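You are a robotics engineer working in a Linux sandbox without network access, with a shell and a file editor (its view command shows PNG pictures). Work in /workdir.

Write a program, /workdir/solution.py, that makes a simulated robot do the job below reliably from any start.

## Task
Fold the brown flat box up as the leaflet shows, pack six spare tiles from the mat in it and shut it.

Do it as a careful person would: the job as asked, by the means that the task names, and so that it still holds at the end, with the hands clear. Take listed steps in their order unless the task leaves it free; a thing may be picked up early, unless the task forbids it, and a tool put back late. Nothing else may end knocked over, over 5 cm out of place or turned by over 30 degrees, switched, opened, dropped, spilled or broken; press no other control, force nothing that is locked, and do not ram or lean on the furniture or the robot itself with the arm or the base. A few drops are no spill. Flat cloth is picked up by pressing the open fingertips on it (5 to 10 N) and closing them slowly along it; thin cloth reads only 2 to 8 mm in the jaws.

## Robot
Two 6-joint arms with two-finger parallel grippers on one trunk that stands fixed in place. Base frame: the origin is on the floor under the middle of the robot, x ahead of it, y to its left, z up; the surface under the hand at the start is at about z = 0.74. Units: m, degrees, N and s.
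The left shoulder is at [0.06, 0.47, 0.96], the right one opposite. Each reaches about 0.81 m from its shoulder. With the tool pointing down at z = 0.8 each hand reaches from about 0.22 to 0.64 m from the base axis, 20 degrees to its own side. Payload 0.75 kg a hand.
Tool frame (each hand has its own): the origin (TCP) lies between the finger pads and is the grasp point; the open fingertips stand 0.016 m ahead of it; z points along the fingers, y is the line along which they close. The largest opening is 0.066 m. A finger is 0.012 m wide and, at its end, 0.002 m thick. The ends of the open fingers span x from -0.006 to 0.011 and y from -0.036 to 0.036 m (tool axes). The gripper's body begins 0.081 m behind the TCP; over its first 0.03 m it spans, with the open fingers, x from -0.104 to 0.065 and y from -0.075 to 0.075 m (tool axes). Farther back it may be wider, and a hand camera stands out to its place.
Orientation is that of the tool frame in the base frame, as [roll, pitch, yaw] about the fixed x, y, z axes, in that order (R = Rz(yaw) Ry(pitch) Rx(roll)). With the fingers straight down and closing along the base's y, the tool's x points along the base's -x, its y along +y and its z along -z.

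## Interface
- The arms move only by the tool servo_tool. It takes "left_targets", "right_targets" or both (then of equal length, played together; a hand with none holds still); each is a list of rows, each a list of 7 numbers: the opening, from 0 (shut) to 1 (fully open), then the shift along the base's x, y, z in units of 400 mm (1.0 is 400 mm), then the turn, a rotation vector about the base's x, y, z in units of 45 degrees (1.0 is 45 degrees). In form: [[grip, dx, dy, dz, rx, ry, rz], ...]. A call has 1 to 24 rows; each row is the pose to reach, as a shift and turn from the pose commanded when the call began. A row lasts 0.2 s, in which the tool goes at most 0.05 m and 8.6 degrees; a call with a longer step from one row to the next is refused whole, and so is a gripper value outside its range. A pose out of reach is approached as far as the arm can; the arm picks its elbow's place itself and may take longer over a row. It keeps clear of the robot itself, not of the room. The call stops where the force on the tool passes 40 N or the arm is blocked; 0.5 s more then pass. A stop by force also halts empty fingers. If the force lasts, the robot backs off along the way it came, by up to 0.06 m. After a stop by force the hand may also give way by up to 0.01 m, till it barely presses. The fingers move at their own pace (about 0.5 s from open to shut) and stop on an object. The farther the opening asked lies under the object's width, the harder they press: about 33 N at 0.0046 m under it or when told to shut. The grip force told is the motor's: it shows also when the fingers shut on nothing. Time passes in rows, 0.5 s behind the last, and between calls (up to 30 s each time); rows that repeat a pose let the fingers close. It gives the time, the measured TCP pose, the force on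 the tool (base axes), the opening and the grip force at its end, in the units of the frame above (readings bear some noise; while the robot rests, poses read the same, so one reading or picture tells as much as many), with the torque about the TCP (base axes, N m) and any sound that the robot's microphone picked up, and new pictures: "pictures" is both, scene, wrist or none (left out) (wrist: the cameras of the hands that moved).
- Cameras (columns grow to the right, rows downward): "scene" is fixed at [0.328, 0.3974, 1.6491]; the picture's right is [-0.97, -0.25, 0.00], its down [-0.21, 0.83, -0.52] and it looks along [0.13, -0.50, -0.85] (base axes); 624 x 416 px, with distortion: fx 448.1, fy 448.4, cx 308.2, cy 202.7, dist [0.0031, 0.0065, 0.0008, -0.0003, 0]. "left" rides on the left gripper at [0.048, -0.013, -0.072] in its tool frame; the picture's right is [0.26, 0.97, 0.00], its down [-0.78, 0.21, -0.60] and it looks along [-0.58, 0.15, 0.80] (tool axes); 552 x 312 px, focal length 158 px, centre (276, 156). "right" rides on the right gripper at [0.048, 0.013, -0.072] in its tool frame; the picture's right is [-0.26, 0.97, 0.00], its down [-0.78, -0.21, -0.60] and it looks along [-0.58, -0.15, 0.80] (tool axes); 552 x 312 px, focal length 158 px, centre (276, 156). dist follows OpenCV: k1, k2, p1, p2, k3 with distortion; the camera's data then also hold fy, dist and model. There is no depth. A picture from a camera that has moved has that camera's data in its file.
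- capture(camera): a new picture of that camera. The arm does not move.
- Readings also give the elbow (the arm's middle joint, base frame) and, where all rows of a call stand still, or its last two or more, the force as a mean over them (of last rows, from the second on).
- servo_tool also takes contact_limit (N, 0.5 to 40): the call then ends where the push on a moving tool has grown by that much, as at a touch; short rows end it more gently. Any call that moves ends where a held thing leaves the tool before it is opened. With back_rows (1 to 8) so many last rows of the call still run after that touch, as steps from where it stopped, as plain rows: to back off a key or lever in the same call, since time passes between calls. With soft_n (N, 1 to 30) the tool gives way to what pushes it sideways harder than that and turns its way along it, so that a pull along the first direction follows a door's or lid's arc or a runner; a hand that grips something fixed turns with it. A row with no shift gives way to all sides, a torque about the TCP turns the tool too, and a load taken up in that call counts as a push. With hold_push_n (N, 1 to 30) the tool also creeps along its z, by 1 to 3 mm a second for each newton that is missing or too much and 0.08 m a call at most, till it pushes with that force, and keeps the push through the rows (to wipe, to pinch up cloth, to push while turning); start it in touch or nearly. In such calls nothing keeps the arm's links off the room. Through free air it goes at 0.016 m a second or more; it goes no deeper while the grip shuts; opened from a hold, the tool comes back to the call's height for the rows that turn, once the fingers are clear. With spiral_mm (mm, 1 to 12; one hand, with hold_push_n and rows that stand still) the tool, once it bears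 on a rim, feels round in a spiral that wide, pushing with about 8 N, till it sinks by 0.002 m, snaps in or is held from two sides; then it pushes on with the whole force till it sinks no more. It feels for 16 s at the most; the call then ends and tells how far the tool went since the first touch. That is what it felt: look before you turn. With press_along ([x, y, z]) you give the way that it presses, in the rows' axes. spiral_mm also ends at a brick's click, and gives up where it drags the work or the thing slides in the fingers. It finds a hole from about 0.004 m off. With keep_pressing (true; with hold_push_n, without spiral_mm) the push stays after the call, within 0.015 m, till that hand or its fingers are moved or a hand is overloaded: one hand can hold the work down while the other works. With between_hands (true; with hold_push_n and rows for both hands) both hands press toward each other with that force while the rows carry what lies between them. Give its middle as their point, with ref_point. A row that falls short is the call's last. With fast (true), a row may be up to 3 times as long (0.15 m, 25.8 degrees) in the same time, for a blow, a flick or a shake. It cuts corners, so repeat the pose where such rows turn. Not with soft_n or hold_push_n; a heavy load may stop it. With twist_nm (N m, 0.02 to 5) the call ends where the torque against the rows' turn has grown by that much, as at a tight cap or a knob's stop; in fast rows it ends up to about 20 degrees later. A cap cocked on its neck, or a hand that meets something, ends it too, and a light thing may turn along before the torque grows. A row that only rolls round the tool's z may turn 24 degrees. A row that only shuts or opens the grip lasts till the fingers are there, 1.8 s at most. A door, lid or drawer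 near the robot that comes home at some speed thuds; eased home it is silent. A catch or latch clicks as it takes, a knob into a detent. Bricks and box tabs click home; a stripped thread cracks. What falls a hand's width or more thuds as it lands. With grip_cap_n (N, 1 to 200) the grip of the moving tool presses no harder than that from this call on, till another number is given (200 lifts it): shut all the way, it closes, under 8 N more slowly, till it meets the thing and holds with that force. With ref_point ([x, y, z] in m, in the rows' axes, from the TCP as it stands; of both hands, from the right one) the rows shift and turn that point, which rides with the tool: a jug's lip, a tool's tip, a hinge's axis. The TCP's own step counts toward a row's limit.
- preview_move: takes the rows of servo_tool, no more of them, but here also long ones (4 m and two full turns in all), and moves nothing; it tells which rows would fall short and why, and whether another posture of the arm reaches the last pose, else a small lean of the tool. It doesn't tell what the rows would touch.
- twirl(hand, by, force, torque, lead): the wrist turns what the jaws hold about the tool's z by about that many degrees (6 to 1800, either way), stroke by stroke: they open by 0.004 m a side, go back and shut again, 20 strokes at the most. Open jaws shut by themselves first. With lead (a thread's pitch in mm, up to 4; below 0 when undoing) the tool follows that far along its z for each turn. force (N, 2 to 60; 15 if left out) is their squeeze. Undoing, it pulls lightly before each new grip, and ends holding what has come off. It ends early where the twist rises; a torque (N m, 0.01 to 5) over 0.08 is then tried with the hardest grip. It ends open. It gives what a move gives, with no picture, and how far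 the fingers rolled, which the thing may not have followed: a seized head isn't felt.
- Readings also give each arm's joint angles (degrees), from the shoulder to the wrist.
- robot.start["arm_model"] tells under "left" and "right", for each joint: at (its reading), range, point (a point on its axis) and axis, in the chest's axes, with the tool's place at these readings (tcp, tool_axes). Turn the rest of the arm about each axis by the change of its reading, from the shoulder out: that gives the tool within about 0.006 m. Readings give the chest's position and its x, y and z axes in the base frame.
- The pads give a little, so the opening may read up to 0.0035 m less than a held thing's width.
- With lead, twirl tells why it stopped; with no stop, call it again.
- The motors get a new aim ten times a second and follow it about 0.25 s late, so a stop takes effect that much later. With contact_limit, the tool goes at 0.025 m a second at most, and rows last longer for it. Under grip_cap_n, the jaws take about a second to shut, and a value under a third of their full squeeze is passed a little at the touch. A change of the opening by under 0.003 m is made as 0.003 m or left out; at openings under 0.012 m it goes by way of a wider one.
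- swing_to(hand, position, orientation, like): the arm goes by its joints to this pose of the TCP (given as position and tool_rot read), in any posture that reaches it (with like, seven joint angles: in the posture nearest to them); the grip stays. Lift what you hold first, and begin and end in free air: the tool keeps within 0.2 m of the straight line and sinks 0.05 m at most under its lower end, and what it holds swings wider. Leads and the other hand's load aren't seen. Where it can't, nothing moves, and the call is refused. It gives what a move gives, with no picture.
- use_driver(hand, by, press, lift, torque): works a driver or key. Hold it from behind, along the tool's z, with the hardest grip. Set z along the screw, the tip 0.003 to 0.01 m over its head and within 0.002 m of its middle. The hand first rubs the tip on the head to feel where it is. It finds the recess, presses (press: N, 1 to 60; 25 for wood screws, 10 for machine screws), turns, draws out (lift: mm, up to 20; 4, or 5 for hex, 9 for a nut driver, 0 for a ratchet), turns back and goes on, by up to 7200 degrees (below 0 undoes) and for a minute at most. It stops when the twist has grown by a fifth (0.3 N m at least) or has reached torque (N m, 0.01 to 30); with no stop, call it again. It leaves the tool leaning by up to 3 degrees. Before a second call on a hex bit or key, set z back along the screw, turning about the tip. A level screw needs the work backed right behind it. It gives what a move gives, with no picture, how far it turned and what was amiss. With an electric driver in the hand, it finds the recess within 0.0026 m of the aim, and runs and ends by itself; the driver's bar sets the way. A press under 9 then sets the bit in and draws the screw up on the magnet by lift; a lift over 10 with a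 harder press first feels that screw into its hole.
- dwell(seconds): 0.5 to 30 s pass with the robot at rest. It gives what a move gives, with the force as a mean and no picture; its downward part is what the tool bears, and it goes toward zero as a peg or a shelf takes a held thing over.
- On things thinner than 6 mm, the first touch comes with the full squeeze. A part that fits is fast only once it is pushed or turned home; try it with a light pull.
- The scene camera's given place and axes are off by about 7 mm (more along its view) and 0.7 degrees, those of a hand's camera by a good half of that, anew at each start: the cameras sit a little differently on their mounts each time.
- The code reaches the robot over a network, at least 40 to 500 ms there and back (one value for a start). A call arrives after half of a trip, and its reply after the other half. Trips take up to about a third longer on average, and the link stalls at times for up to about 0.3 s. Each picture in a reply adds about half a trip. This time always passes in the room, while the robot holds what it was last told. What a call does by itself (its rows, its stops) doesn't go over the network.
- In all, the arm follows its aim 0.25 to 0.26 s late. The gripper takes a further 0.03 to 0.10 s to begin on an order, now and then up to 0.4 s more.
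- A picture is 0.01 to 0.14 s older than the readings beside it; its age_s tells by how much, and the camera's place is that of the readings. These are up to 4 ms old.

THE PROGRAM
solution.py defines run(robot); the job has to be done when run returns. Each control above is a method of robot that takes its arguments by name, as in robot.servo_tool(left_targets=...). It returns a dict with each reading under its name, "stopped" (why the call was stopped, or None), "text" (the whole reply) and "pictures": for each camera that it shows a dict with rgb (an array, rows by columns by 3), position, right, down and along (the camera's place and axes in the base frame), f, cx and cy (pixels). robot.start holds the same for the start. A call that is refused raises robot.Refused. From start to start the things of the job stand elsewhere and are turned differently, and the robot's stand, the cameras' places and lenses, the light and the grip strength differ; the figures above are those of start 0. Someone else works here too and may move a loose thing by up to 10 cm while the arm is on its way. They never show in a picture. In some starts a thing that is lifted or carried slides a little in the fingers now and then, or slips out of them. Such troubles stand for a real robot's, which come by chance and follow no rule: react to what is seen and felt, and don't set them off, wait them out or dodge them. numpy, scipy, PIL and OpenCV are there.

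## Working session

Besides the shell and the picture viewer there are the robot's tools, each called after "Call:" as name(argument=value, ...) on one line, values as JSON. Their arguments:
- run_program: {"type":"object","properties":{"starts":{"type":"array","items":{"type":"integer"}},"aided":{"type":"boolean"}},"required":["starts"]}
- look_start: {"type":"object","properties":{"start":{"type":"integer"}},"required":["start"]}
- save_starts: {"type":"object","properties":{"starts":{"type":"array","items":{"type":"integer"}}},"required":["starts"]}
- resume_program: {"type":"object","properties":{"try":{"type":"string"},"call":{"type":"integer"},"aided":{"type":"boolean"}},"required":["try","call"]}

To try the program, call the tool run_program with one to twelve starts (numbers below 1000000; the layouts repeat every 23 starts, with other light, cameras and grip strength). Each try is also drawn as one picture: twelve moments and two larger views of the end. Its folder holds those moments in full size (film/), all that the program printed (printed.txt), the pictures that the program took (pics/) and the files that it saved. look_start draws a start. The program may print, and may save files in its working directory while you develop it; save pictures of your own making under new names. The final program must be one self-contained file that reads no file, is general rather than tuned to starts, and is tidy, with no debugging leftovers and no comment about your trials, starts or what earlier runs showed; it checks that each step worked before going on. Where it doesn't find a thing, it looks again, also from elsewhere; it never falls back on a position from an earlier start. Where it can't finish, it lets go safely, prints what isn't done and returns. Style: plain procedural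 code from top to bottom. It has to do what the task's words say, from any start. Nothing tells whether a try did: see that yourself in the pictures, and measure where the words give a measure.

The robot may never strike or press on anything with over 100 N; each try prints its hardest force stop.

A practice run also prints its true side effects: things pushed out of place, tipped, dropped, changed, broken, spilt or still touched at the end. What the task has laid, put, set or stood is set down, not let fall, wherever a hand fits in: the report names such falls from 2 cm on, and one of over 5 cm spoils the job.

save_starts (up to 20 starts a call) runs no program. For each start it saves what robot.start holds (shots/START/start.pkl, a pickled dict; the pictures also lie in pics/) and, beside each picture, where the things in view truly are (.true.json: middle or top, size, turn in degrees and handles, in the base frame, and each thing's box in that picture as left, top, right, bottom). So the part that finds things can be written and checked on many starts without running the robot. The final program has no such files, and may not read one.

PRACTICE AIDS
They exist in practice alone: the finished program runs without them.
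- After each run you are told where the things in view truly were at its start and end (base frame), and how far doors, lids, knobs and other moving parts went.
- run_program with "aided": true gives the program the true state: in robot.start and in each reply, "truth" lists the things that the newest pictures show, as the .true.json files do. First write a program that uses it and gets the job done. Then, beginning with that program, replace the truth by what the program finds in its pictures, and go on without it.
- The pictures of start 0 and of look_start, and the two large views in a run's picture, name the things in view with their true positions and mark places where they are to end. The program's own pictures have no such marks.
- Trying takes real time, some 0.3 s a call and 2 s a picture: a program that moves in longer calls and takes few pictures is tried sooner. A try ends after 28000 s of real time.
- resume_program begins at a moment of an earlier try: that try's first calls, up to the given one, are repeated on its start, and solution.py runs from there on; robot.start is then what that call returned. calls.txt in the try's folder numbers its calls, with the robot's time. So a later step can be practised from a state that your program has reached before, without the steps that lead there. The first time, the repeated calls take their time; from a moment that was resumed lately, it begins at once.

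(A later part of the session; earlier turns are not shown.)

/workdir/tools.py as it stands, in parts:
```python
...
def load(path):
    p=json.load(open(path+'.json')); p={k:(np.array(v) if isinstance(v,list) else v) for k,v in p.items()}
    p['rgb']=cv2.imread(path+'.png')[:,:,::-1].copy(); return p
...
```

```bash
cd /workdir; python3 - <<'E'
import pickle,cv2,numpy as np
st,L,s,c=pickle.load(open('runs/041_start14/log.pkl','rb'))
o=[cv2.resize(e['r']['pictures']['left']['rgb'][:,:,::-1],None,fx=1.5,fy=1.5,interpolation=cv2.INTER_CUBIC) for e in L if e['r'].get('pictures') and e['n'] in (317,323)]
cv2.imwrite('v/a.png',np.hstack(o))
print([ (e['n'],e['r'].get('sound')) for e in L if 'sound' in e['r']], L[6]['r']['text'])
E
```

```text
[] t: 620.1
left_position: [0.3016, -0.0656, 0.7674]
left_tool_rot: [-179.6, -25.2, -103.6]
left_force: [3.0, -2.3, -4.2]
left_ft_torque: [0.04, -0.42, 0.04]
left_finger_gap: 0.0202
left_grasp_force: 23.5
left_joint angles: [60.1, 49.9, 0.0, 72.2, 25.7, 41.6, 119.6]
left_elbow: [0.1928, 0.238, 1.1078]
right_position: [0.3232, -0.2532, 0.7627]
right_tool_rot: [-179.0, -0.1, -10.4]
right_force: [2.1, -1.8, 20.7]
right_ft_torque: [-0.02, -0.17, -0.05]
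right_finger_gap: 0.0021
right_grasp_force: 23.5
right_joint angles: [39.2, 23.1, 0.0, 123.4, 1.0, 32.7, -131.3]
right_elbow: [0.194, -0.361, 1.213]
left joints allow a turn about the tool's z of: [290.0, -50.0]
chest position: [-0.0, 0.0001, 0.9601]
chest axes: [[1.0, 0.0, 0.0002], [0.0, 1.0, -0.0002], [-0.0002, 0.0002, 1.0]]
```

View /workdir/v/a.png

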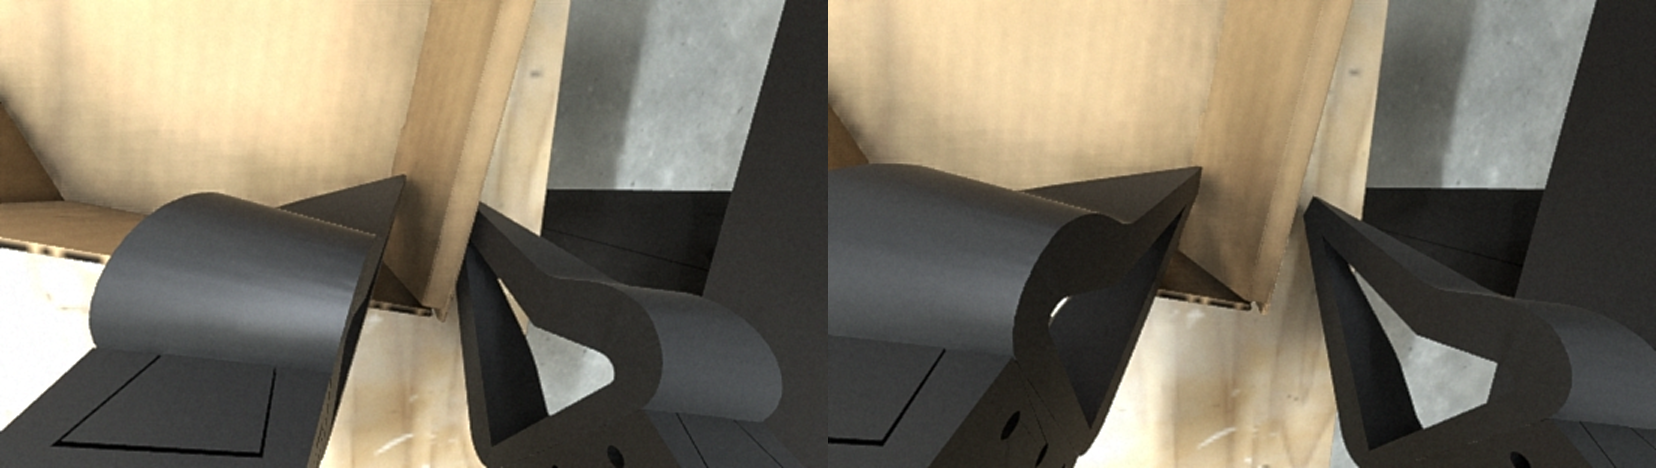

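```bash
cd /workdir; wc -l src/*.py; cat src/a_vis.py
```

```text
  244 src/a_vis.py
  416 src/b_rig.py
  280 src/c_job.py
   75 src/dev.py
 1015 total
import cv2
import numpy as np
from scipy.ndimage import gaussian_filter1d
from scipy.spatial.transform import Rotation

MM = 0.001
THICK = 3.0


def turn(vector):
    return Rotation.from_rotvec(np.radians(vector)).as_matrix()


def frame(place=(0, 0, 0), axes=None):
    T = np.eye(4)
    T[:3, 3] = place
    if axes is not None:
        T[:3, :3] = axes
    return T


def apply(T, points):
    return np.asarray(points) @ T[:3, :3].T + T[:3, 3]


def mirrored(half):
    return half + [(-x, y) for x, y in half[::-1]]


# name: parent, hinge point, hinge axis, outline (mm, on the flat blank)
PANELS = {
    'base': (None, None, None, mirrored([(101.5, -74), (101.5, 74)])),
    'front': ('base', (0, -74), (-1, 0), mirrored([(101.5, -117.2), (101.5, -74)])),
    'rim': ('front', (0, -117.2), (-1, 0), mirrored([(97.5, -124), (97.5, -117.2)])),
    'inner': ('rim', (0, -124), (-1, 0), mirrored([(95.5, -165), (97.5, -124)])),
    'back': ('base', (0, 74), (1, 0), mirrored([(101.5, 74), (101.5, 117.3)])),
    'lid': ('back', (0, 117.3), (1, 0), mirrored([(96.9, 117.3), (96.9, 255.3)])),
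    'tuck': ('lid', (0, 255.3), (1, 0), mirrored([(93, 255.3), (81, 289.5)])),
}
for _s, _n in ((1, 'R'), (-1, 'L')):
    for _k, _p, _at, _ax, _o in (
            ('side', 'base', (101.5, 0), (0, -_s), [(101.5, -70.7), (145, -70.7), (145, 70.7), (101.5, 70.7)]),
            ('fear', 'side' + _n, (124, -70.7), (-1, 0), [(104.7, -125), (133, -125), (142, -107), (142, -70.7), (104.7, -70.7)]),
            ('bear', 'side' + _n, (124, 70.7), (1, 0), [(105, 70.7), (143.5, 70.7), (143.5, 101), (133, 120.5), (105, 120.5)]),
            ('wing', 'lid', (96.9, 186), (0, -_s), [(96.9, 123), (105, 126.5), (115, 137), (124.5, 152), (130, 163), (130, 235), (96.9, 249)])):
        PANELS[_k + _n] = (_p, (_s * _at[0], _at[1]), _ax, [(_s * x, y) for x, y in _o][::_s])
NAMES = list(PANELS)


def panel_frames(angles):
    """Each panel's frame in the box frame (mm; origin on the table under the middle of the base)."""
    out = {}
    for name, (parent, at, axis, _) in PANELS.items():
        if parent is None:
            out[name] = frame((0, 0, THICK / 2))
        else:
            R = turn(np.array([*axis, 0.0]) * angles.get(name, 0.0))
            out[name] = out[parent] @ frame(np.array([*at, 0]) - R @ [*at, 0], R)
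    return out


def on_hinge(name, point):
    parent, at, axis, outline = PANELS[name]
    if parent is None:
        return False
    along = np.array(outline) @ axis
    off = (np.array(outline) - at) @ (axis[1], -axis[0])
    span = along[np.abs(off) < 0.1]
    return abs((point - at) @ (axis[1], -axis[0])) < 0.1 and span.min() <= point @ axis <= span.max()


def build_pieces(length=14.0):
    rows = []
    for index, (name, (parent, at, axis, outline)) in enumerate(PANELS.items()):
        corners = np.array(outline, float)
        for a, b in zip(corners, np.roll(corners, -1, 0)):
            size = np.linalg.norm(b - a)
            count = int(round(size / length))
            for k in range(count):
                middle = a + (b - a) * (k + 0.5) / count
                if any(on_hinge(c, middle) for c in PANELS if PANELS[c][0] == name):
                    continue
                way = (b - a) / size
                rows.append([index, on_hinge(name, middle), *middle, *way, 0.4 * size / count])
    return np.array(rows)


PIECES = build_pieces()


def project(picture, local):
    """Pixels of points given in the camera's frame."""
    depth = np.maximum(local[..., 2], 1e-3)
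    x, y = local[..., 0] / depth, local[..., 1] / depth
    if picture.get('dist') is not None:
        k1, k2, p1, p2, k3 = picture['dist']
        r = np.minimum(x * x + y * y, 2.0)
        s = 1 + k1 * r + k2 * r * r + k3 * r ** 3
        x, y = x * s + 2 * p1 * x * y + p2 * (r + 2 * x * x), y * s + p1 * (r + 2 * y * y) + 2 * p2 * x * y
    return np.stack([picture['cx'] + picture['f'] * x, picture['cy'] + picture.get('fy', picture['f']) * y], -1) - 0.5


def camera_frame(picture):
    axes = Rotation.from_matrix(np.c_[picture['right'], picture['down'], picture['along']]).as_matrix()
    return frame(np.array(picture['position']) / MM, axes)


def prepare(picture):
    """Log colours, and where the picture shows something other than the black robot."""
    rgb = picture['rgb'].astype(np.float32)
    soft = cv2.GaussianBlur(rgb, (0, 0), 1.2) + 3
    grey, warmth = soft.mean(2), np.log(soft[..., 0] / soft[..., 2])
    bright = np.percentile(grey, 85)
    dark = (grey < 0.45 * bright) & (warmth < min(np.median(warmth[grey < np.percentile(grey, 12)]), 0.45) + 0.2)
    dark = cv2.dilate(cv2.morphologyEx(dark.astype(np.uint8), cv2.MORPH_OPEN, np.ones((7, 7), np.uint8)), np.ones((7, 7), np.uint8))
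    return np.dstack([np.log(rgb + 10), 1.0 - dark]).astype(np.float32)


def hidden(points, eye, frames):
    """Which points (box frame) lie behind a panel as seen from the eye."""
    out = np.zeros(len(points), bool)
    for name, T in frames.items():
        back = np.linalg.inv(T)
        p, e = apply(back, points), apply(back, eye)
        crossing = (p[:, 2] * e[2] < 0) & (np.abs(p[:, 2]) > 2.2)
        hit = p[:, :2] + (e[:2] - p[:, :2]) * (p[:, 2] / np.where(crossing, p[:, 2] - e[2], 1))[:, None]
        corners = np.array(PANELS[name][3], float)
        ways = np.roll(corners, -1, 0) - corners
        ways /= np.linalg.norm(ways, axis=1)[:, None]
        inside = ways[:, 0] * (hit[:, None, 1] - corners[:, 1]) - ways[:, 1] * (hit[:, None, 0] - corners[:, 0])
        out |= crossing & (inside > -2).all(1)
    return out


def line_evidence(picture, image, view, angles, reach):
    """For each visible piece of a crease or edge: how much the picture looks like it, at offsets across it."""
    frames = panel_frames(angles)
    eye = np.linalg.inv(view)[:3, 3]
    index = PIECES[:, 0].astype(int)
    T = np.array([frames[n] for n in NAMES])[index]
    crease = PIECES[:, 1] > 0
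    zeros = np.zeros(len(PIECES))
    flat = np.c_[PIECES[:, 2:4], zeros]
    middle = np.einsum('nij,nj->ni', T[:, :3, :3], flat) + T[:, :3, 3]
    way = np.einsum('nij,nj->ni', T[:, :3, :2], PIECES[:, 4:6])
    up = T[:, :3, 2]
    outward = np.cross(way, up)
    sight = eye - middle
    distance = np.linalg.norm(sight, axis=1)
    sight /= distance[:, None]
    facing = np.sign((sight * up).sum(1))
    pixels = lambda p: project(picture, apply(view, p))
    centre = pixels(middle)
    along = pixels(middle + way) - centre
    across = along[:, ::-1] * (1, -1) / np.maximum(np.linalg.norm(along, axis=1), 1e-9)[:, None]
    spread = ((pixels(middle + outward) - centre) * across).sum(1)
    across *= np.where(spread < 0, -1, 1)[:, None]
    spread = np.abs(spread)
    rim = np.abs(((pixels(middle + up) - centre) * across).sum(1)) * THICK * ((sight * outward).sum(1) > 0)
    band = ~crease & (rim > 0.8)
    flat[:, 2] = np.where(band, 0, facing * THICK / 2)
    middle = middle + up * flat[:, 2:]
    centre = pixels(middle)
    depth = apply(view, middle)[:, 2]
    height, width = image.shape[:2]
    keep = ((depth > 15) & (centre[:, 0] > 3) & (centre[:, 0] < width - 4) & (centre[:, 1] > 3) & (centre[:, 1] < height - 4)
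            & ~hidden(middle, eye, frames) & (band | (spread > 0.25)))
    step = np.maximum(0.5, 0.5 * picture['f'] / np.maximum(depth, 15))
    half = int(reach / 0.5) + 12
    offsets = np.arange(-half, half + 1)
    grid = (centre[keep, None, None] + along[keep, None, None] * (PIECES[keep, 6, None] * np.linspace(-1, 1, 9))[:, None, :, None]
            + across[keep, None, None] * (step[keep, None] * offsets)[:, :, None, None]).astype(np.float32)
    if not keep.any():
        return None
    strips = cv2.remap(image, grid.reshape(len(grid), -1, 2), None, cv2.INTER_LINEAR).reshape(len(grid), -1, 9, 4).mean(2)
    scores = []
    for strip, is_crease, is_band, px, wide, thick in zip(strips, crease[keep], band[keep], step[keep], spread[keep], rim[keep]):
        grey = strip[:, :3].mean(1)
        if is_crease:
            sigma = max(1.9 * wide, 1.0) / px
            score = gaussian_filter1d(grey, sigma, order=2, truncate=6) * sigma ** 2 / 0.02
        elif is_band:
            sigma = max(0.5 * thick, 0.8) / px
            score = gaussian_filter1d(grey, sigma, order=2, truncate=6) * sigma ** 2 / 0.08
        else:
            sigma = max(0.9 / px, 1.0)
            score = np.linalg.norm(gaussian_filter1d(strip[:, :3], sigma, axis=0, order=1), axis=1) * sigma / 0.08
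        seen = cv2.erode(strip[:, 3:], np.ones((2 * int(2 * sigma) + 1, 1), np.uint8))[:, 0] > 0.99
        score = np.maximum(score, 0)
        scores.append(np.where(seen, score / np.sqrt(1 + score ** 2), np.nan))
    return dict(index=index[keep], flat=flat[keep], centre=centre[keep], across=across[keep], step=step[keep],
                score=np.array(scores), offsets=offsets, crease=crease[keep], band=band[keep])


def piece_offsets(picture, view, angles, found):
    frames = panel_frames(angles)
    T = np.array([view @ frames[n] for n in NAMES])[found['index']]
    local = np.einsum('nij,nj->ni', T[:, :3, :3], found['flat']) + T[:, :3, 3]
    return ((project(picture, local) - found['centre']) * found['across']).sum(1) / found['step']


def fit_lines(picture, image, model, covariance, reach=24.0):
    """The parameters (prior: zero mean, this covariance) at which model(parameters) = (view, angles) suits the picture best."""
    count = len(covariance)
    prior = np.linalg.inv(covariance)
    x = np.zeros(count)
    rng = np.random.default_rng(0)
    for stage, span in enumerate((reach, min(reach, 10.0), 4.0)):
        found = line_evidence(picture, image, *model(x), span)
        if found is None:
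            return None
        steps = 0.02 * np.sqrt(np.diag(covariance))
        J = np.array([piece_offsets(picture, *model(x + e), found) / e.sum() for e in np.diag(steps)]).T
        offsets, seen = found['offsets'], ~np.isnan(found['score'])
        score = np.where(seen, found['score'], 0.15)
        rows = np.arange(len(J))
        tries = np.zeros((1, count))
        for blur in ((7, 5, 3, 2), (4, 2.5, 1.5), (1.5, 1))[stage]:
            smooth = gaussian_filter1d(score, blur, axis=1, mode='constant', cval=0.15)
            smooth = smooth - gaussian_filter1d(score, 3 * blur + 4, axis=1, mode='constant', cval=0.15) * 0.7
            local = np.linalg.inv(prior + J.T @ J / len(J) * count / (2.0 * blur) ** 2)
            if stage == 0 and len(tries) == 1:
                tries = rng.multivariate_normal(-x, 1.5 * covariance, 4000)
            for _ in range(3):
                tries = np.vstack([tries, tries[rng.integers(len(tries), size=1200)]
                                   + rng.multivariate_normal(np.zeros(count), local, 1200) * rng.uniform(0.2, 1, (1200, 1))])
                at = np.clip(np.rint(tries @ J.T).astype(int) - offsets[0], 0, len(offsets) - 1)
                value = smooth[rows, at].sum(1) - 0.12 * np.einsum('ni,ij,nj->n', tries + x, prior, tries + x)
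                tries = tries[np.argsort(-value)[:40 if stage == 0 else 12]]
        dx = tries[0]
        if stage == 2:
            for width in (3, 2.5, 2, 2):
                belief = np.where(seen, score, 0) ** 4 * np.exp(-0.5 * ((offsets - (J @ dx)[:, None]) / width) ** 2)
                mass = belief.sum(1)
                peak = (belief * offsets).sum(1) / (mass + 1e-9)
                weight = mass / (mass + 0.15) / 1.5 ** 2
                information = (J.T * weight) @ J
                dx = np.linalg.solve(prior + information, (J.T * weight) @ peak - prior @ x)
        x = x + dx
    at = np.clip(np.rint(J @ dx).astype(int) - offsets[0], 0, len(offsets) - 1)
    usable = seen[rows, at]
    return dict(x=x, information=information, spread=np.linalg.inv(prior + information), used=int(usable.sum()),
                quality=float(score[rows, at][usable].mean()) if usable.any() else 0.0, found=found, hit=np.where(usable, score[rows, at], np.nan),
                residual=(peak - J @ dx), weight=weight)
```

```bash
cd /workdir; cat src/b_rig.py
```

```text
# ---------------------------------------------------------------- arms
from types import SimpleNamespace

HANDS = ('left', 'right')
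JOINTS = [0, 1, 3, 4, 5, 6]
FULL_GAP = 66.0
TABLE = 740.0
TIP = np.array([2.8, 0, 16.0])
DOWN = np.diag([-1.0, 1, -1])
# How far the tool trails its command: per joint by friction, by the hand's weight and by chance, then a fixed offset.
TRAIL = {'left': [0.18, 1.35, 0.55, 0.17, 0.22, 0.17, 0, -0.2, -0.1, -0.7, 0, 0] + [0] * 6 + [0, 0, -5, -0.4, 0.9, 0],
         'right': [0.2, 1.05, 0.5, 0.2, 0.25, 0.3, 0, -0.3, -0.1, -0.65, 0, 0] + [0] * 6 + [0, 0, -11, 1.3, 0.9, 0]}
TRAIL_SPREAD = np.array([0.04, 0.15, 0.08, 0.05, 0.05, 0.06, 0, 0.2, 0.2, 0.2, 0.4, 0] + [0.08, 0.2, 0.25, 0.2, 0.2, 0.2] + [1.5, 1.5, 4, 0.3, 0.3, 0.3])
CHANCE = np.arange(12, 18)
PLATFORM = (180.0, 840.0)
HULL = np.array([(x * w, y * h, z) for x in (-1, 1) for y in (-1, 1) for w, h, z in ((5, 36, 16), (22, 56, -25), (22, 62, -70), (35, 75, -100), (40, 40, -190))]
                + [(-104, y, z) for y in (-25, 25) for z in (-85, -125)])
STIFFNESS = np.array([200, 220, 250, 40, 80, 12.0])


class Unfinished(Exception):
    pass


def rotvec(R):
    return np.degrees(Rotation.from_matrix(R).as_rotvec())


def unit(v):
    v = np.asarray(v, float)
    return v / np.linalg.norm(v)


def difference(A, B):
    """Shift and turn that take pose B to pose A."""
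    return np.r_[A[:3, 3] - B[:3, 3], rotvec(A[:3, :3] @ B[:3, :3].T)]


def moved(T, step):
    step = np.r_[step, 0, 0, 0]
    return frame(T[:3, 3] + step[:3], turn(step[3:6]) @ T[:3, :3])


def forward(arm, q):
    """The tool's pose, the Jacobian (per radian) and the joints' places."""
    R, t, points, axes = np.eye(3), np.zeros(3), [], []
    for point, axis, spin in zip(arm.points, arm.axes, turn(arm.axes * (q - arm.at)[:, None])):
        points.append(R @ point + t)
        axes.append(R @ axis)
        t, R = t + R @ (point - spin @ point), R @ spin
    T = frame(t, R) @ arm.tool
    points, axes = np.array(points), np.array(axes)
    return T, np.vstack([np.cross(axes, T[:3, 3] - points).T, axes.T]), points


def inverse(arm, T, q, rounds=25):
    """Joint angles near q for this pose, and by how many mm they miss it."""
    weight = np.array([1, 1, 1, 200, 200, 200.0])
    for _ in range(rounds):
        now, J, _ = forward(arm, q)
        miss = difference(T, now) * [1, 1, 1, *np.radians(weight[3:])]
        if np.abs(miss).max() < 0.01:
            break
        J = J * weight[:, None]
        step = np.linalg.solve(J.T @ J + 10 * np.eye(6), J.T @ miss)
        q = np.clip(q + np.degrees(step * min(1, 0.5 / np.abs(step).max())), *arm.limits.T)
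    return q, np.linalg.norm(miss)


def posture(arm, T):
    """Elbow-up joint angles for this pose, and by how many mm they miss it."""
    reach = T[:3, 3] - 190 * T[:3, 2] - arm.points[1]
    swing = np.degrees(np.arctan2(-np.sign(arm.points[1][1]) * reach[1], reach[0]))
    best = None
    for roll in (0, 120, -120):
        q, miss = inverse(arm, T, np.array([swing, 35, 90, 0, 55, roll]), 40)
        miss += max(0, abs(q[3]) - 120)
        if best is None or miss < best[1]:
            best = q, miss
        if miss < 0.1:
            break
    return best


def read_pose(reply, hand):
    return frame(np.array(reply[hand + '_position']) / MM, Rotation.from_euler('xyz', reply[hand + '_tool_rot'], degrees=True).as_matrix())


def take_reply(rig, reply):
    rig.reply = reply
    for hand, arm in rig.arms.items():
        arm.read = read_pose(reply, hand)
        q = inverse(arm, arm.read, np.array(reply[hand + '_joint angles'])[JOINTS], 3)[0]
        change = q - getattr(arm, 'q', q)
        arm.q, arm.change, arm.gap = q, change, reply[hand + '_finger_gap'] / MM
        arm.force = np.array(reply[hand + '_force'])
        kept = np.exp(-np.linalg.norm(change * [1, 1, 1, 1, 1, 0.5]) / 25)
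        drift(rig.state, rig.cov, SLOT[hand, 'play'], kept, PLAY)
        drift(arm.trail, arm.trail_cov, CHANCE, kept, TRAIL_SPREAD[CHANCE])


def true_joints(rig, hand, state=None):
    state = rig.state if state is None else state
    return rig.arms[hand].q + state[SLOT[hand, 'joints']] + state[SLOT[hand, 'play']]


def true_pose(rig, hand, state=None):
    return forward(rig.arms[hand], true_joints(rig, hand, state))[0]


# ---------------------------------------------------------------- what is known about the box and the robot's errors
FOLDS = NAMES[1:]
PLAY = np.array([0.12, 0.15, 0.15, 0.3, 0.35, 0.3])
SLOT = {'box': np.arange(6), 'folds': 6 + np.arange(len(FOLDS))}
for _key in [(_h, _k) for _h in HANDS for _k in ('joints', 'play', 'mount')] + [('scene', 'mount')]:
    SLOT[_key] = max(_v.max() for _v in SLOT.values()) + 1 + np.arange(6)
SLOT.update({_n: 6 + _i for _i, _n in enumerate(FOLDS)})


def drift(state, cov, slot, kept, spread):
    state[slot] *= kept
    cov[slot] *= kept
    cov[:, slot] *= kept
    cov[slot, slot] += (1 - kept ** 2) * np.square(spread)


def believe(rig, name, value, spread):
    drift(rig.state, rig.cov, SLOT[name], 0.0, spread)
    rig.state[SLOT[name]] = value


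def doubt(rig, name, spread):
    rig.cov[SLOT[name], SLOT[name]] += np.square(spread)


def box_pose(rig, state=None):
    b = (rig.state if state is None else state)[SLOT['box']]
    return frame(b[:3], turn([b[3], b[4], 0]) @ turn([0, 0, b[5]]))


def fold_angles(rig):
    return dict(zip(FOLDS, rig.state[SLOT['folds']]))


def set_up(robot):
    start = robot.start
    size = SLOT['scene', 'mount'][-1] + 1
    rig = SimpleNamespace(robot=robot, arms={}, state=np.zeros(size), cov=np.zeros((size, size)), mounts={})
    chest = frame(np.array(start['chest position']) / MM, Rotation.from_matrix(np.array(start['chest axes']).T).as_matrix())
    for hand in HANDS:
        model = start['arm_model'][hand]
        axes = np.array(model['axis'])[JOINTS] @ chest[:3, :3].T
        rig.arms[hand] = SimpleNamespace(
            at=np.array(model['at'])[JOINTS], limits=np.array(model['range'])[JOINTS],
            points=apply(chest, np.array(model['point'])[JOINTS] / MM), axes=axes / np.linalg.norm(axes, axis=1)[:, None],
            tool=chest @ frame(np.array(model['tcp']) / MM, Rotation.from_matrix(np.array(model['tool_axes']).T).as_matrix()),
            command=read_pose(start, hand), grip=min(FULL_GAP, start[hand + '_finger_gap'] / MM), lag=np.zeros(6),
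            trail=np.array(TRAIL[hand], float), trail_cov=np.diag(TRAIL_SPREAD ** 2))
        believe(rig, (hand, 'joints'), 0, [0.6, 0.6, 0.6, 2, 2, 2.5])
        believe(rig, (hand, 'play'), 0, PLAY)
        believe(rig, (hand, 'mount'), 0, [3.5, 3.5, 3.5, 0.3, 0.3, 0.3])
        rig.mounts[hand] = np.linalg.inv(read_pose(start, hand)) @ camera_frame(start['pictures'][hand])
    rig.mounts['scene'] = camera_frame(start['pictures']['scene'])
    believe(rig, ('scene', 'mount'), 0, [7, 7, 12, 0.6, 0.6, 0.6])
    believe(rig, 'folds', 0, 0.01)
    take_reply(rig, start)
    for arm in rig.arms.values():
        arm.aim = arm.q
    return rig


def camera_pose(rig, camera, state=None):
    state = rig.state if state is None else state
    mount = moved(rig.mounts[camera], state[SLOT[camera, 'mount']])
    return mount if camera == 'scene' else true_pose(rig, camera, state) @ mount


def update(rig, H, x, spread):
    """Take in that H @ state has turned out to be off by x, with this remaining covariance."""
    before = H @ rig.cov @ H.T + 1e-9 * np.eye(len(H))
    gain = np.linalg.solve(before, H @ rig.cov).T
    rig.state += gain @ x
    rig.cov -= gain @ (before - spread) @ gain.T
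    rig.cov = (rig.cov + rig.cov.T) / 2


def finger_outline(gap):
    """Points on the outline of the fingers' ends as a hand camera sees them, and the outline's way there."""
    back = np.linspace(2, 26, 9)[:, None]
    edges = [([7.54, gap / 2 + 2.66, 16.2] + back * [0.21, 0.4, -1], [0.21, 0.4, -1]),
             ([-1.91, gap / 2, 16.2] + back * [-0.35, 0.09, -1], [0.35, -0.09, 1]),
             (np.linspace([0, gap / 2, 16.2], [5.5, gap / 2, 16.2], 4), [1, 0, 0])]
    points = np.vstack([p for p, _ in edges])
    ways = np.vstack([np.tile(w, (len(p), 1)) for p, w in edges])
    return np.vstack([points, points * [1, -1, 1]]), np.vstack([ways, ways * [-1, 1, -1]])


def sample(image, pixels):
    grid = pixels.astype(np.float32).reshape(len(pixels), -1, 2)
    return cv2.remap(image, grid, None, cv2.INTER_LINEAR).reshape(pixels.shape[:-1] + image.shape[2:])


def see_fingers(rig, hand, picture):
    """Finds how the hand camera sits, from the outline of the open fingers."""
    slot = SLOT[hand, 'mount']
    points, ways = finger_outline(rig.arms[hand].gap)
    pixels = lambda x, p=points: project(picture, apply(np.linalg.inv(moved(rig.mounts[hand], rig.state[slot] + x)), p))
    along = pixels(0, points + ways) - pixels(0)
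    inward = along[:, ::-1] * [-1, 1] / np.linalg.norm(along, axis=1)[:, None]
    grey = cv2.GaussianBlur(picture['rgb'].astype(np.float32).mean(2), (0, 0), 0.7)
    soft = cv2.GaussianBlur(np.log(grey + 10), (0, 0), 1.3)
    shifts = np.stack(np.meshgrid(np.arange(-25, 26), np.arange(-25, 26)), -1).reshape(-1, 1, 2)
    guesses = [pixels(np.r_[rig.mounts[hand][:3, 2] * d, 0, 0, 0]) + shifts for d in range(-12, 13, 3)]
    values = [np.minimum(sample(soft, g - 2 * inward) - sample(soft, g + 2 * inward), 0.7).mean(1) for g in guesses]
    level, shift = np.unravel_index(np.argmax(values), np.shape(values))
    if values[level][shift] < 0.3:
        return False
    guess, x = guesses[level][shift], np.zeros(6)
    prior = np.linalg.inv(rig.cov[np.ix_(slot, slot)])
    offsets = np.arange(-5, 5.1, 0.25)
    for first in (True, False, False):
        slope = -np.gradient(sample(grey, guess[:, None] + inward[:, None] * offsets[:, None]), axis=1)
        peak = np.maximum(slope - 0.5 * slope.max(1, keepdims=True), 0)
        edge = guess + inward * ((peak * offsets).sum(1) / (peak.sum(1) + 1e-9))[:, None]
        clear = slope.max(1) > 3
        for k in range(6):
            miss = ((edge - pixels(x)) * inward).sum(1)
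            J = np.array([((pixels(x + 0.01 * e) - pixels(x)) * inward).sum(1) / 0.01 for e in np.eye(6)]).T
            weight = clear / 0.4 ** 2 / (1 if first and k == 0 else 1 + (miss / 0.5) ** 2)
            spread = np.linalg.inv(prior + (J.T * weight) @ J)
            x = x + spread @ ((J.T * weight) @ miss - prior @ x)
        guess = pixels(x)
    if (clear & (np.abs(miss) < 0.6)).mean() < 0.7:
        return False
    update(rig, np.eye(len(rig.state))[slot], x, spread)
    return True


def see_box(rig, camera, picture, least=0.35):
    """Fits the box's pose and fold angles to a picture. Returns the fit, or None if the picture does not suit."""
    seen_from = lambda state: np.linalg.inv(box_pose(rig, state)) @ camera_pose(rig, camera, state)
    eye = seen_from(rig.state)
    loose = [name for name in FOLDS if rig.cov[SLOT[name], SLOT[name]] > 0.05]
    H = np.zeros((6 + len(loose), len(rig.state)))
    own = [SLOT[camera, part] for part in (('mount',) if camera == 'scene' else ('joints', 'play', 'mount'))]
    for k in np.concatenate([SLOT['box']] + own):
        H[:6, k] = difference(seen_from(rig.state + 0.01 * np.eye(len(rig.state))[k]), eye) / 0.01
    for row, name in enumerate(loose):
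        H[6 + row, SLOT[name]] = 1
    angles = fold_angles(rig)

    def model(x):
        return np.linalg.inv(moved(eye, x[:6])), {**angles, **{name: angles[name] + d for name, d in zip(loose, x[6:])}}

    fit = fit_lines(picture, prepare(picture), model, H @ rig.cov @ H.T + 1e-6 * np.eye(len(H)))
    if fit is None or fit['used'] < 12 or fit['quality'] < least:
        return None
    update(rig, H, fit['x'], fit['spread'])
    return fit


def look(rig, camera):
    reply = rig.robot.capture(camera=camera)
    return reply['pictures'][camera]


# ---------------------------------------------------------------- motion
def send(rig, rows, **options):
    """Plays rows of (commanded pose, opening in mm) for one or both hands. False if the call was cut short."""
    count = len(next(iter(rows.values())))
    for first in range(0, count, 22):
        targets = {}
        for hand, steps in rows.items():
            arm = rig.arms[hand]
            part = steps[first:first + 22]
            targets[hand + '_targets'] = [[float(np.clip(gap / FULL_GAP, 0, 1)), *(difference(T, arm.command) / [400, 400, 400, 45, 45, 45]).tolist()]
                                          for T, gap in part]
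            arm.command, arm.grip = part[-1]
        reply = rig.robot.servo_tool(**targets, **options)
        take_reply(rig, reply)
        if reply['stopped'] or 'out of reach' in reply['text']:
            for hand, arm in rig.arms.items():
                if hand in rows or reply['stopped']:
                    arm.command, arm.aim = arm.read, arm.q
                    drift(arm.trail, arm.trail_cov, np.arange(18, 24), 0.0, [8, 8, 8, 1.5, 1.5, 1.5])
            return False
    return True


def trail_terms(arm, q):
    T, J, points = forward(arm, q)
    weight = (np.cross(apply(T, (0, 0, -110)) - points, (0, 0, -0.01)) * J[3:].T).sum(1)
    J[:3] = np.radians(J[:3])
    offset = np.eye(6)
    offset[3:, 3:] = T[:3, :3]
    return T, np.hstack([J * arm.lag, J * weight, J, offset])


def bent(T, J, force, at):
    """How far the command has to lie beyond the tool for it to push with this force at this point of it."""
    torque = np.degrees(J[:3]).T @ force + J[3:].T @ np.cross(T[:3, :3] @ at, force)
    return J @ np.degrees(torque * MM / STIFFNESS)


def learn_trail(arm):
    """After a move through free air: learns from how far the tool came to rest off its command."""
    T, H = trail_terms(arm, arm.q)
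    J = H[:, CHANCE]
    noise = 0.05 + np.where(arm.change * arm.lag > 0.1, 0, 0.25 * arm.trail[:6])
    gain = np.linalg.solve(H @ arm.trail_cov @ H.T + (J * noise ** 2) @ J.T + 0.01 * np.eye(6), H @ arm.trail_cov).T
    arm.trail = arm.trail + gain @ (difference(arm.command, T) - H @ arm.trail)
    arm.trail_cov = arm.trail_cov - gain @ H @ arm.trail_cov + np.diag(np.isin(np.arange(24), CHANCE) * 0.04 ** 2)
    arm.aim = arm.q


def play(rig, paths, rest=0, push={}, **options):
    """Plays rows of (motor angles to reach, opening), commanding ahead by each joint's friction and sag."""
    rows = {}
    for hand, path in paths.items():
        arm = rig.arms[hand]
        rows[hand] = []
        for q, gap in path:
            arm.lag = np.clip(arm.lag + (q - arm.aim) / 0.08, -1, 1)
            arm.aim = q
            T, H = trail_terms(arm, q)
            ahead = H @ arm.trail
            if hand in push:
                force, at = push[hand]
                give = bent(T, H[:, CHANCE], unit(force), at)
                parts = unit(force) @ H[:3, CHANCE] * arm.trail[:6]
                ahead += give * (np.linalg.norm(force) + (np.abs(parts).sum() - parts @ arm.lag) / (give[:3] @ unit(force)))
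            rows[hand].append((moved(T, ahead), gap))
    count = len(rows[hand])
    fine = {hand: [] for hand in rows}
    for k in range(count):
        last = {hand: fine[hand][-1] if k else (rig.arms[hand].command, rig.arms[hand].grip) for hand in rows}
        steps = {hand: difference(rows[hand][k][0], last[hand][0]) for hand in rows}
        parts = int(max(np.ceil(max(np.linalg.norm(d[:3]) / 48, np.linalg.norm(d[3:]) / 8.4, 1)) for d in steps.values()))
        for hand in rows:
            fine[hand] += [(moved(last[hand][0], steps[hand] * (j + 1) / parts), rows[hand][k][1]) for j in range(parts)]
    return send(rig, {hand: steps + steps[-1:] * rest for hand, steps in fine.items()}, **options)


def joint_error(rig, hand):
    return true_joints(rig, hand) - rig.arms[hand].q


def aimed_pose(rig, hand):
    return forward(rig.arms[hand], rig.arms[hand].aim + joint_error(rig, hand))[0]


def glide(rig, keys, pace=(15, 5), **options):
    """Moves the hands on straight lines through keys: for each hand a list of (true pose, opening or None)."""
    now = {hand: (aimed_pose(rig, hand), rig.arms[hand].grip, rig.arms[hand].aim + joint_error(rig, hand)) for hand in keys}
    paths = {hand: [] for hand in keys}
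    for k in range(len(next(iter(keys.values())))):
        steps = {hand: difference(keys[hand][k][0], now[hand][0]) for hand in keys}
        count = int(max(np.ceil(max(np.linalg.norm(d[:3]) / pace[0], np.linalg.norm(d[3:]) / pace[1], 1)) for d in steps.values()))
        for hand in keys:
            (T, gap, q), (goal, new_gap) = now[hand], keys[hand][k]
            new_gap = gap if new_gap is None else new_gap
            for j in range(1, count + 1):
                q, miss = inverse(rig.arms[hand], moved(T, steps[hand] * j / count), q)
                if miss > 8:
                    raise Unfinished('the %s hand cannot reach the work' % hand)
                paths[hand].append((q - joint_error(rig, hand), gap + (new_gap - gap) * j / count))
            now[hand] = goal, new_gap, q
    return play(rig, paths, **options)


def go(rig, hand, T, gap=None, **options):
    return glide(rig, {hand: [(T, gap)]}, **options)


def swing(rig, hand, T, gap=None):
    """Moves through free air by the joints."""
    arm = rig.arms[hand]
    goal, miss = posture(arm, T)
    if miss > 8:
        raise Unfinished('the %s hand cannot reach the work' % hand)
    goal = goal - joint_error(rig, hand)
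    count = int(max(2, np.ceil(np.abs((goal - arm.aim) / [4, 4, 4, 6, 6, 7]).max())))
    return play(rig, {hand: [(arm.aim + (goal - arm.aim) * k / count, arm.grip if gap is None else gap) for k in range(1, count + 1)]})


def settle(rig, hand, T, within=1.2, rounds=3):
    """In free air: corrects the command till the tool is truly at this pose."""
    arm = rig.arms[hand]
    for _ in range(rounds):
        learn_trail(arm)
        miss = difference(T, true_pose(rig, hand))
        if np.linalg.norm(miss[:3]) < within and np.linalg.norm(miss[3:]) < 0.6 * within:
            break
        go(rig, hand, T)


def strain(arm, poses, q=None):
    """How ill a path suits the arm: 0 is easy, 1 is barely possible."""
    q, miss = posture(arm, poses[0]) if q is None else inverse(arm, poses[0], q)
    worst = miss
    for A, B in zip(poses[:1] + poses, poses):
        step = difference(B, A)
        count = int(max(np.linalg.norm(step[:3]) / 40, np.linalg.norm(step[3:]) / 10)) + 1
        for k in range(1, count + 1):
            if worst > 3:
                return worst
            T = moved(A, step * k / count)
            new, miss = inverse(arm, T, q)
            hull = apply(T, HULL)
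            miss = max(miss, 1 + np.minimum(PLATFORM[0] - hull[:, 0], PLATFORM[1] - hull[:, 2]).max() / 15)
            room = np.minimum(new - arm.limits[:, 0], arm.limits[:, 1] - new)
            whirl = np.abs(new - q)[3:].max() / max(np.linalg.norm(step[3:]) / count, np.linalg.norm(step[:3]) / count / 4, 1)
            worst, q = max(worst, miss, (6 / (room + 0.1)).max(), whirl / 5), new
    return worst
```

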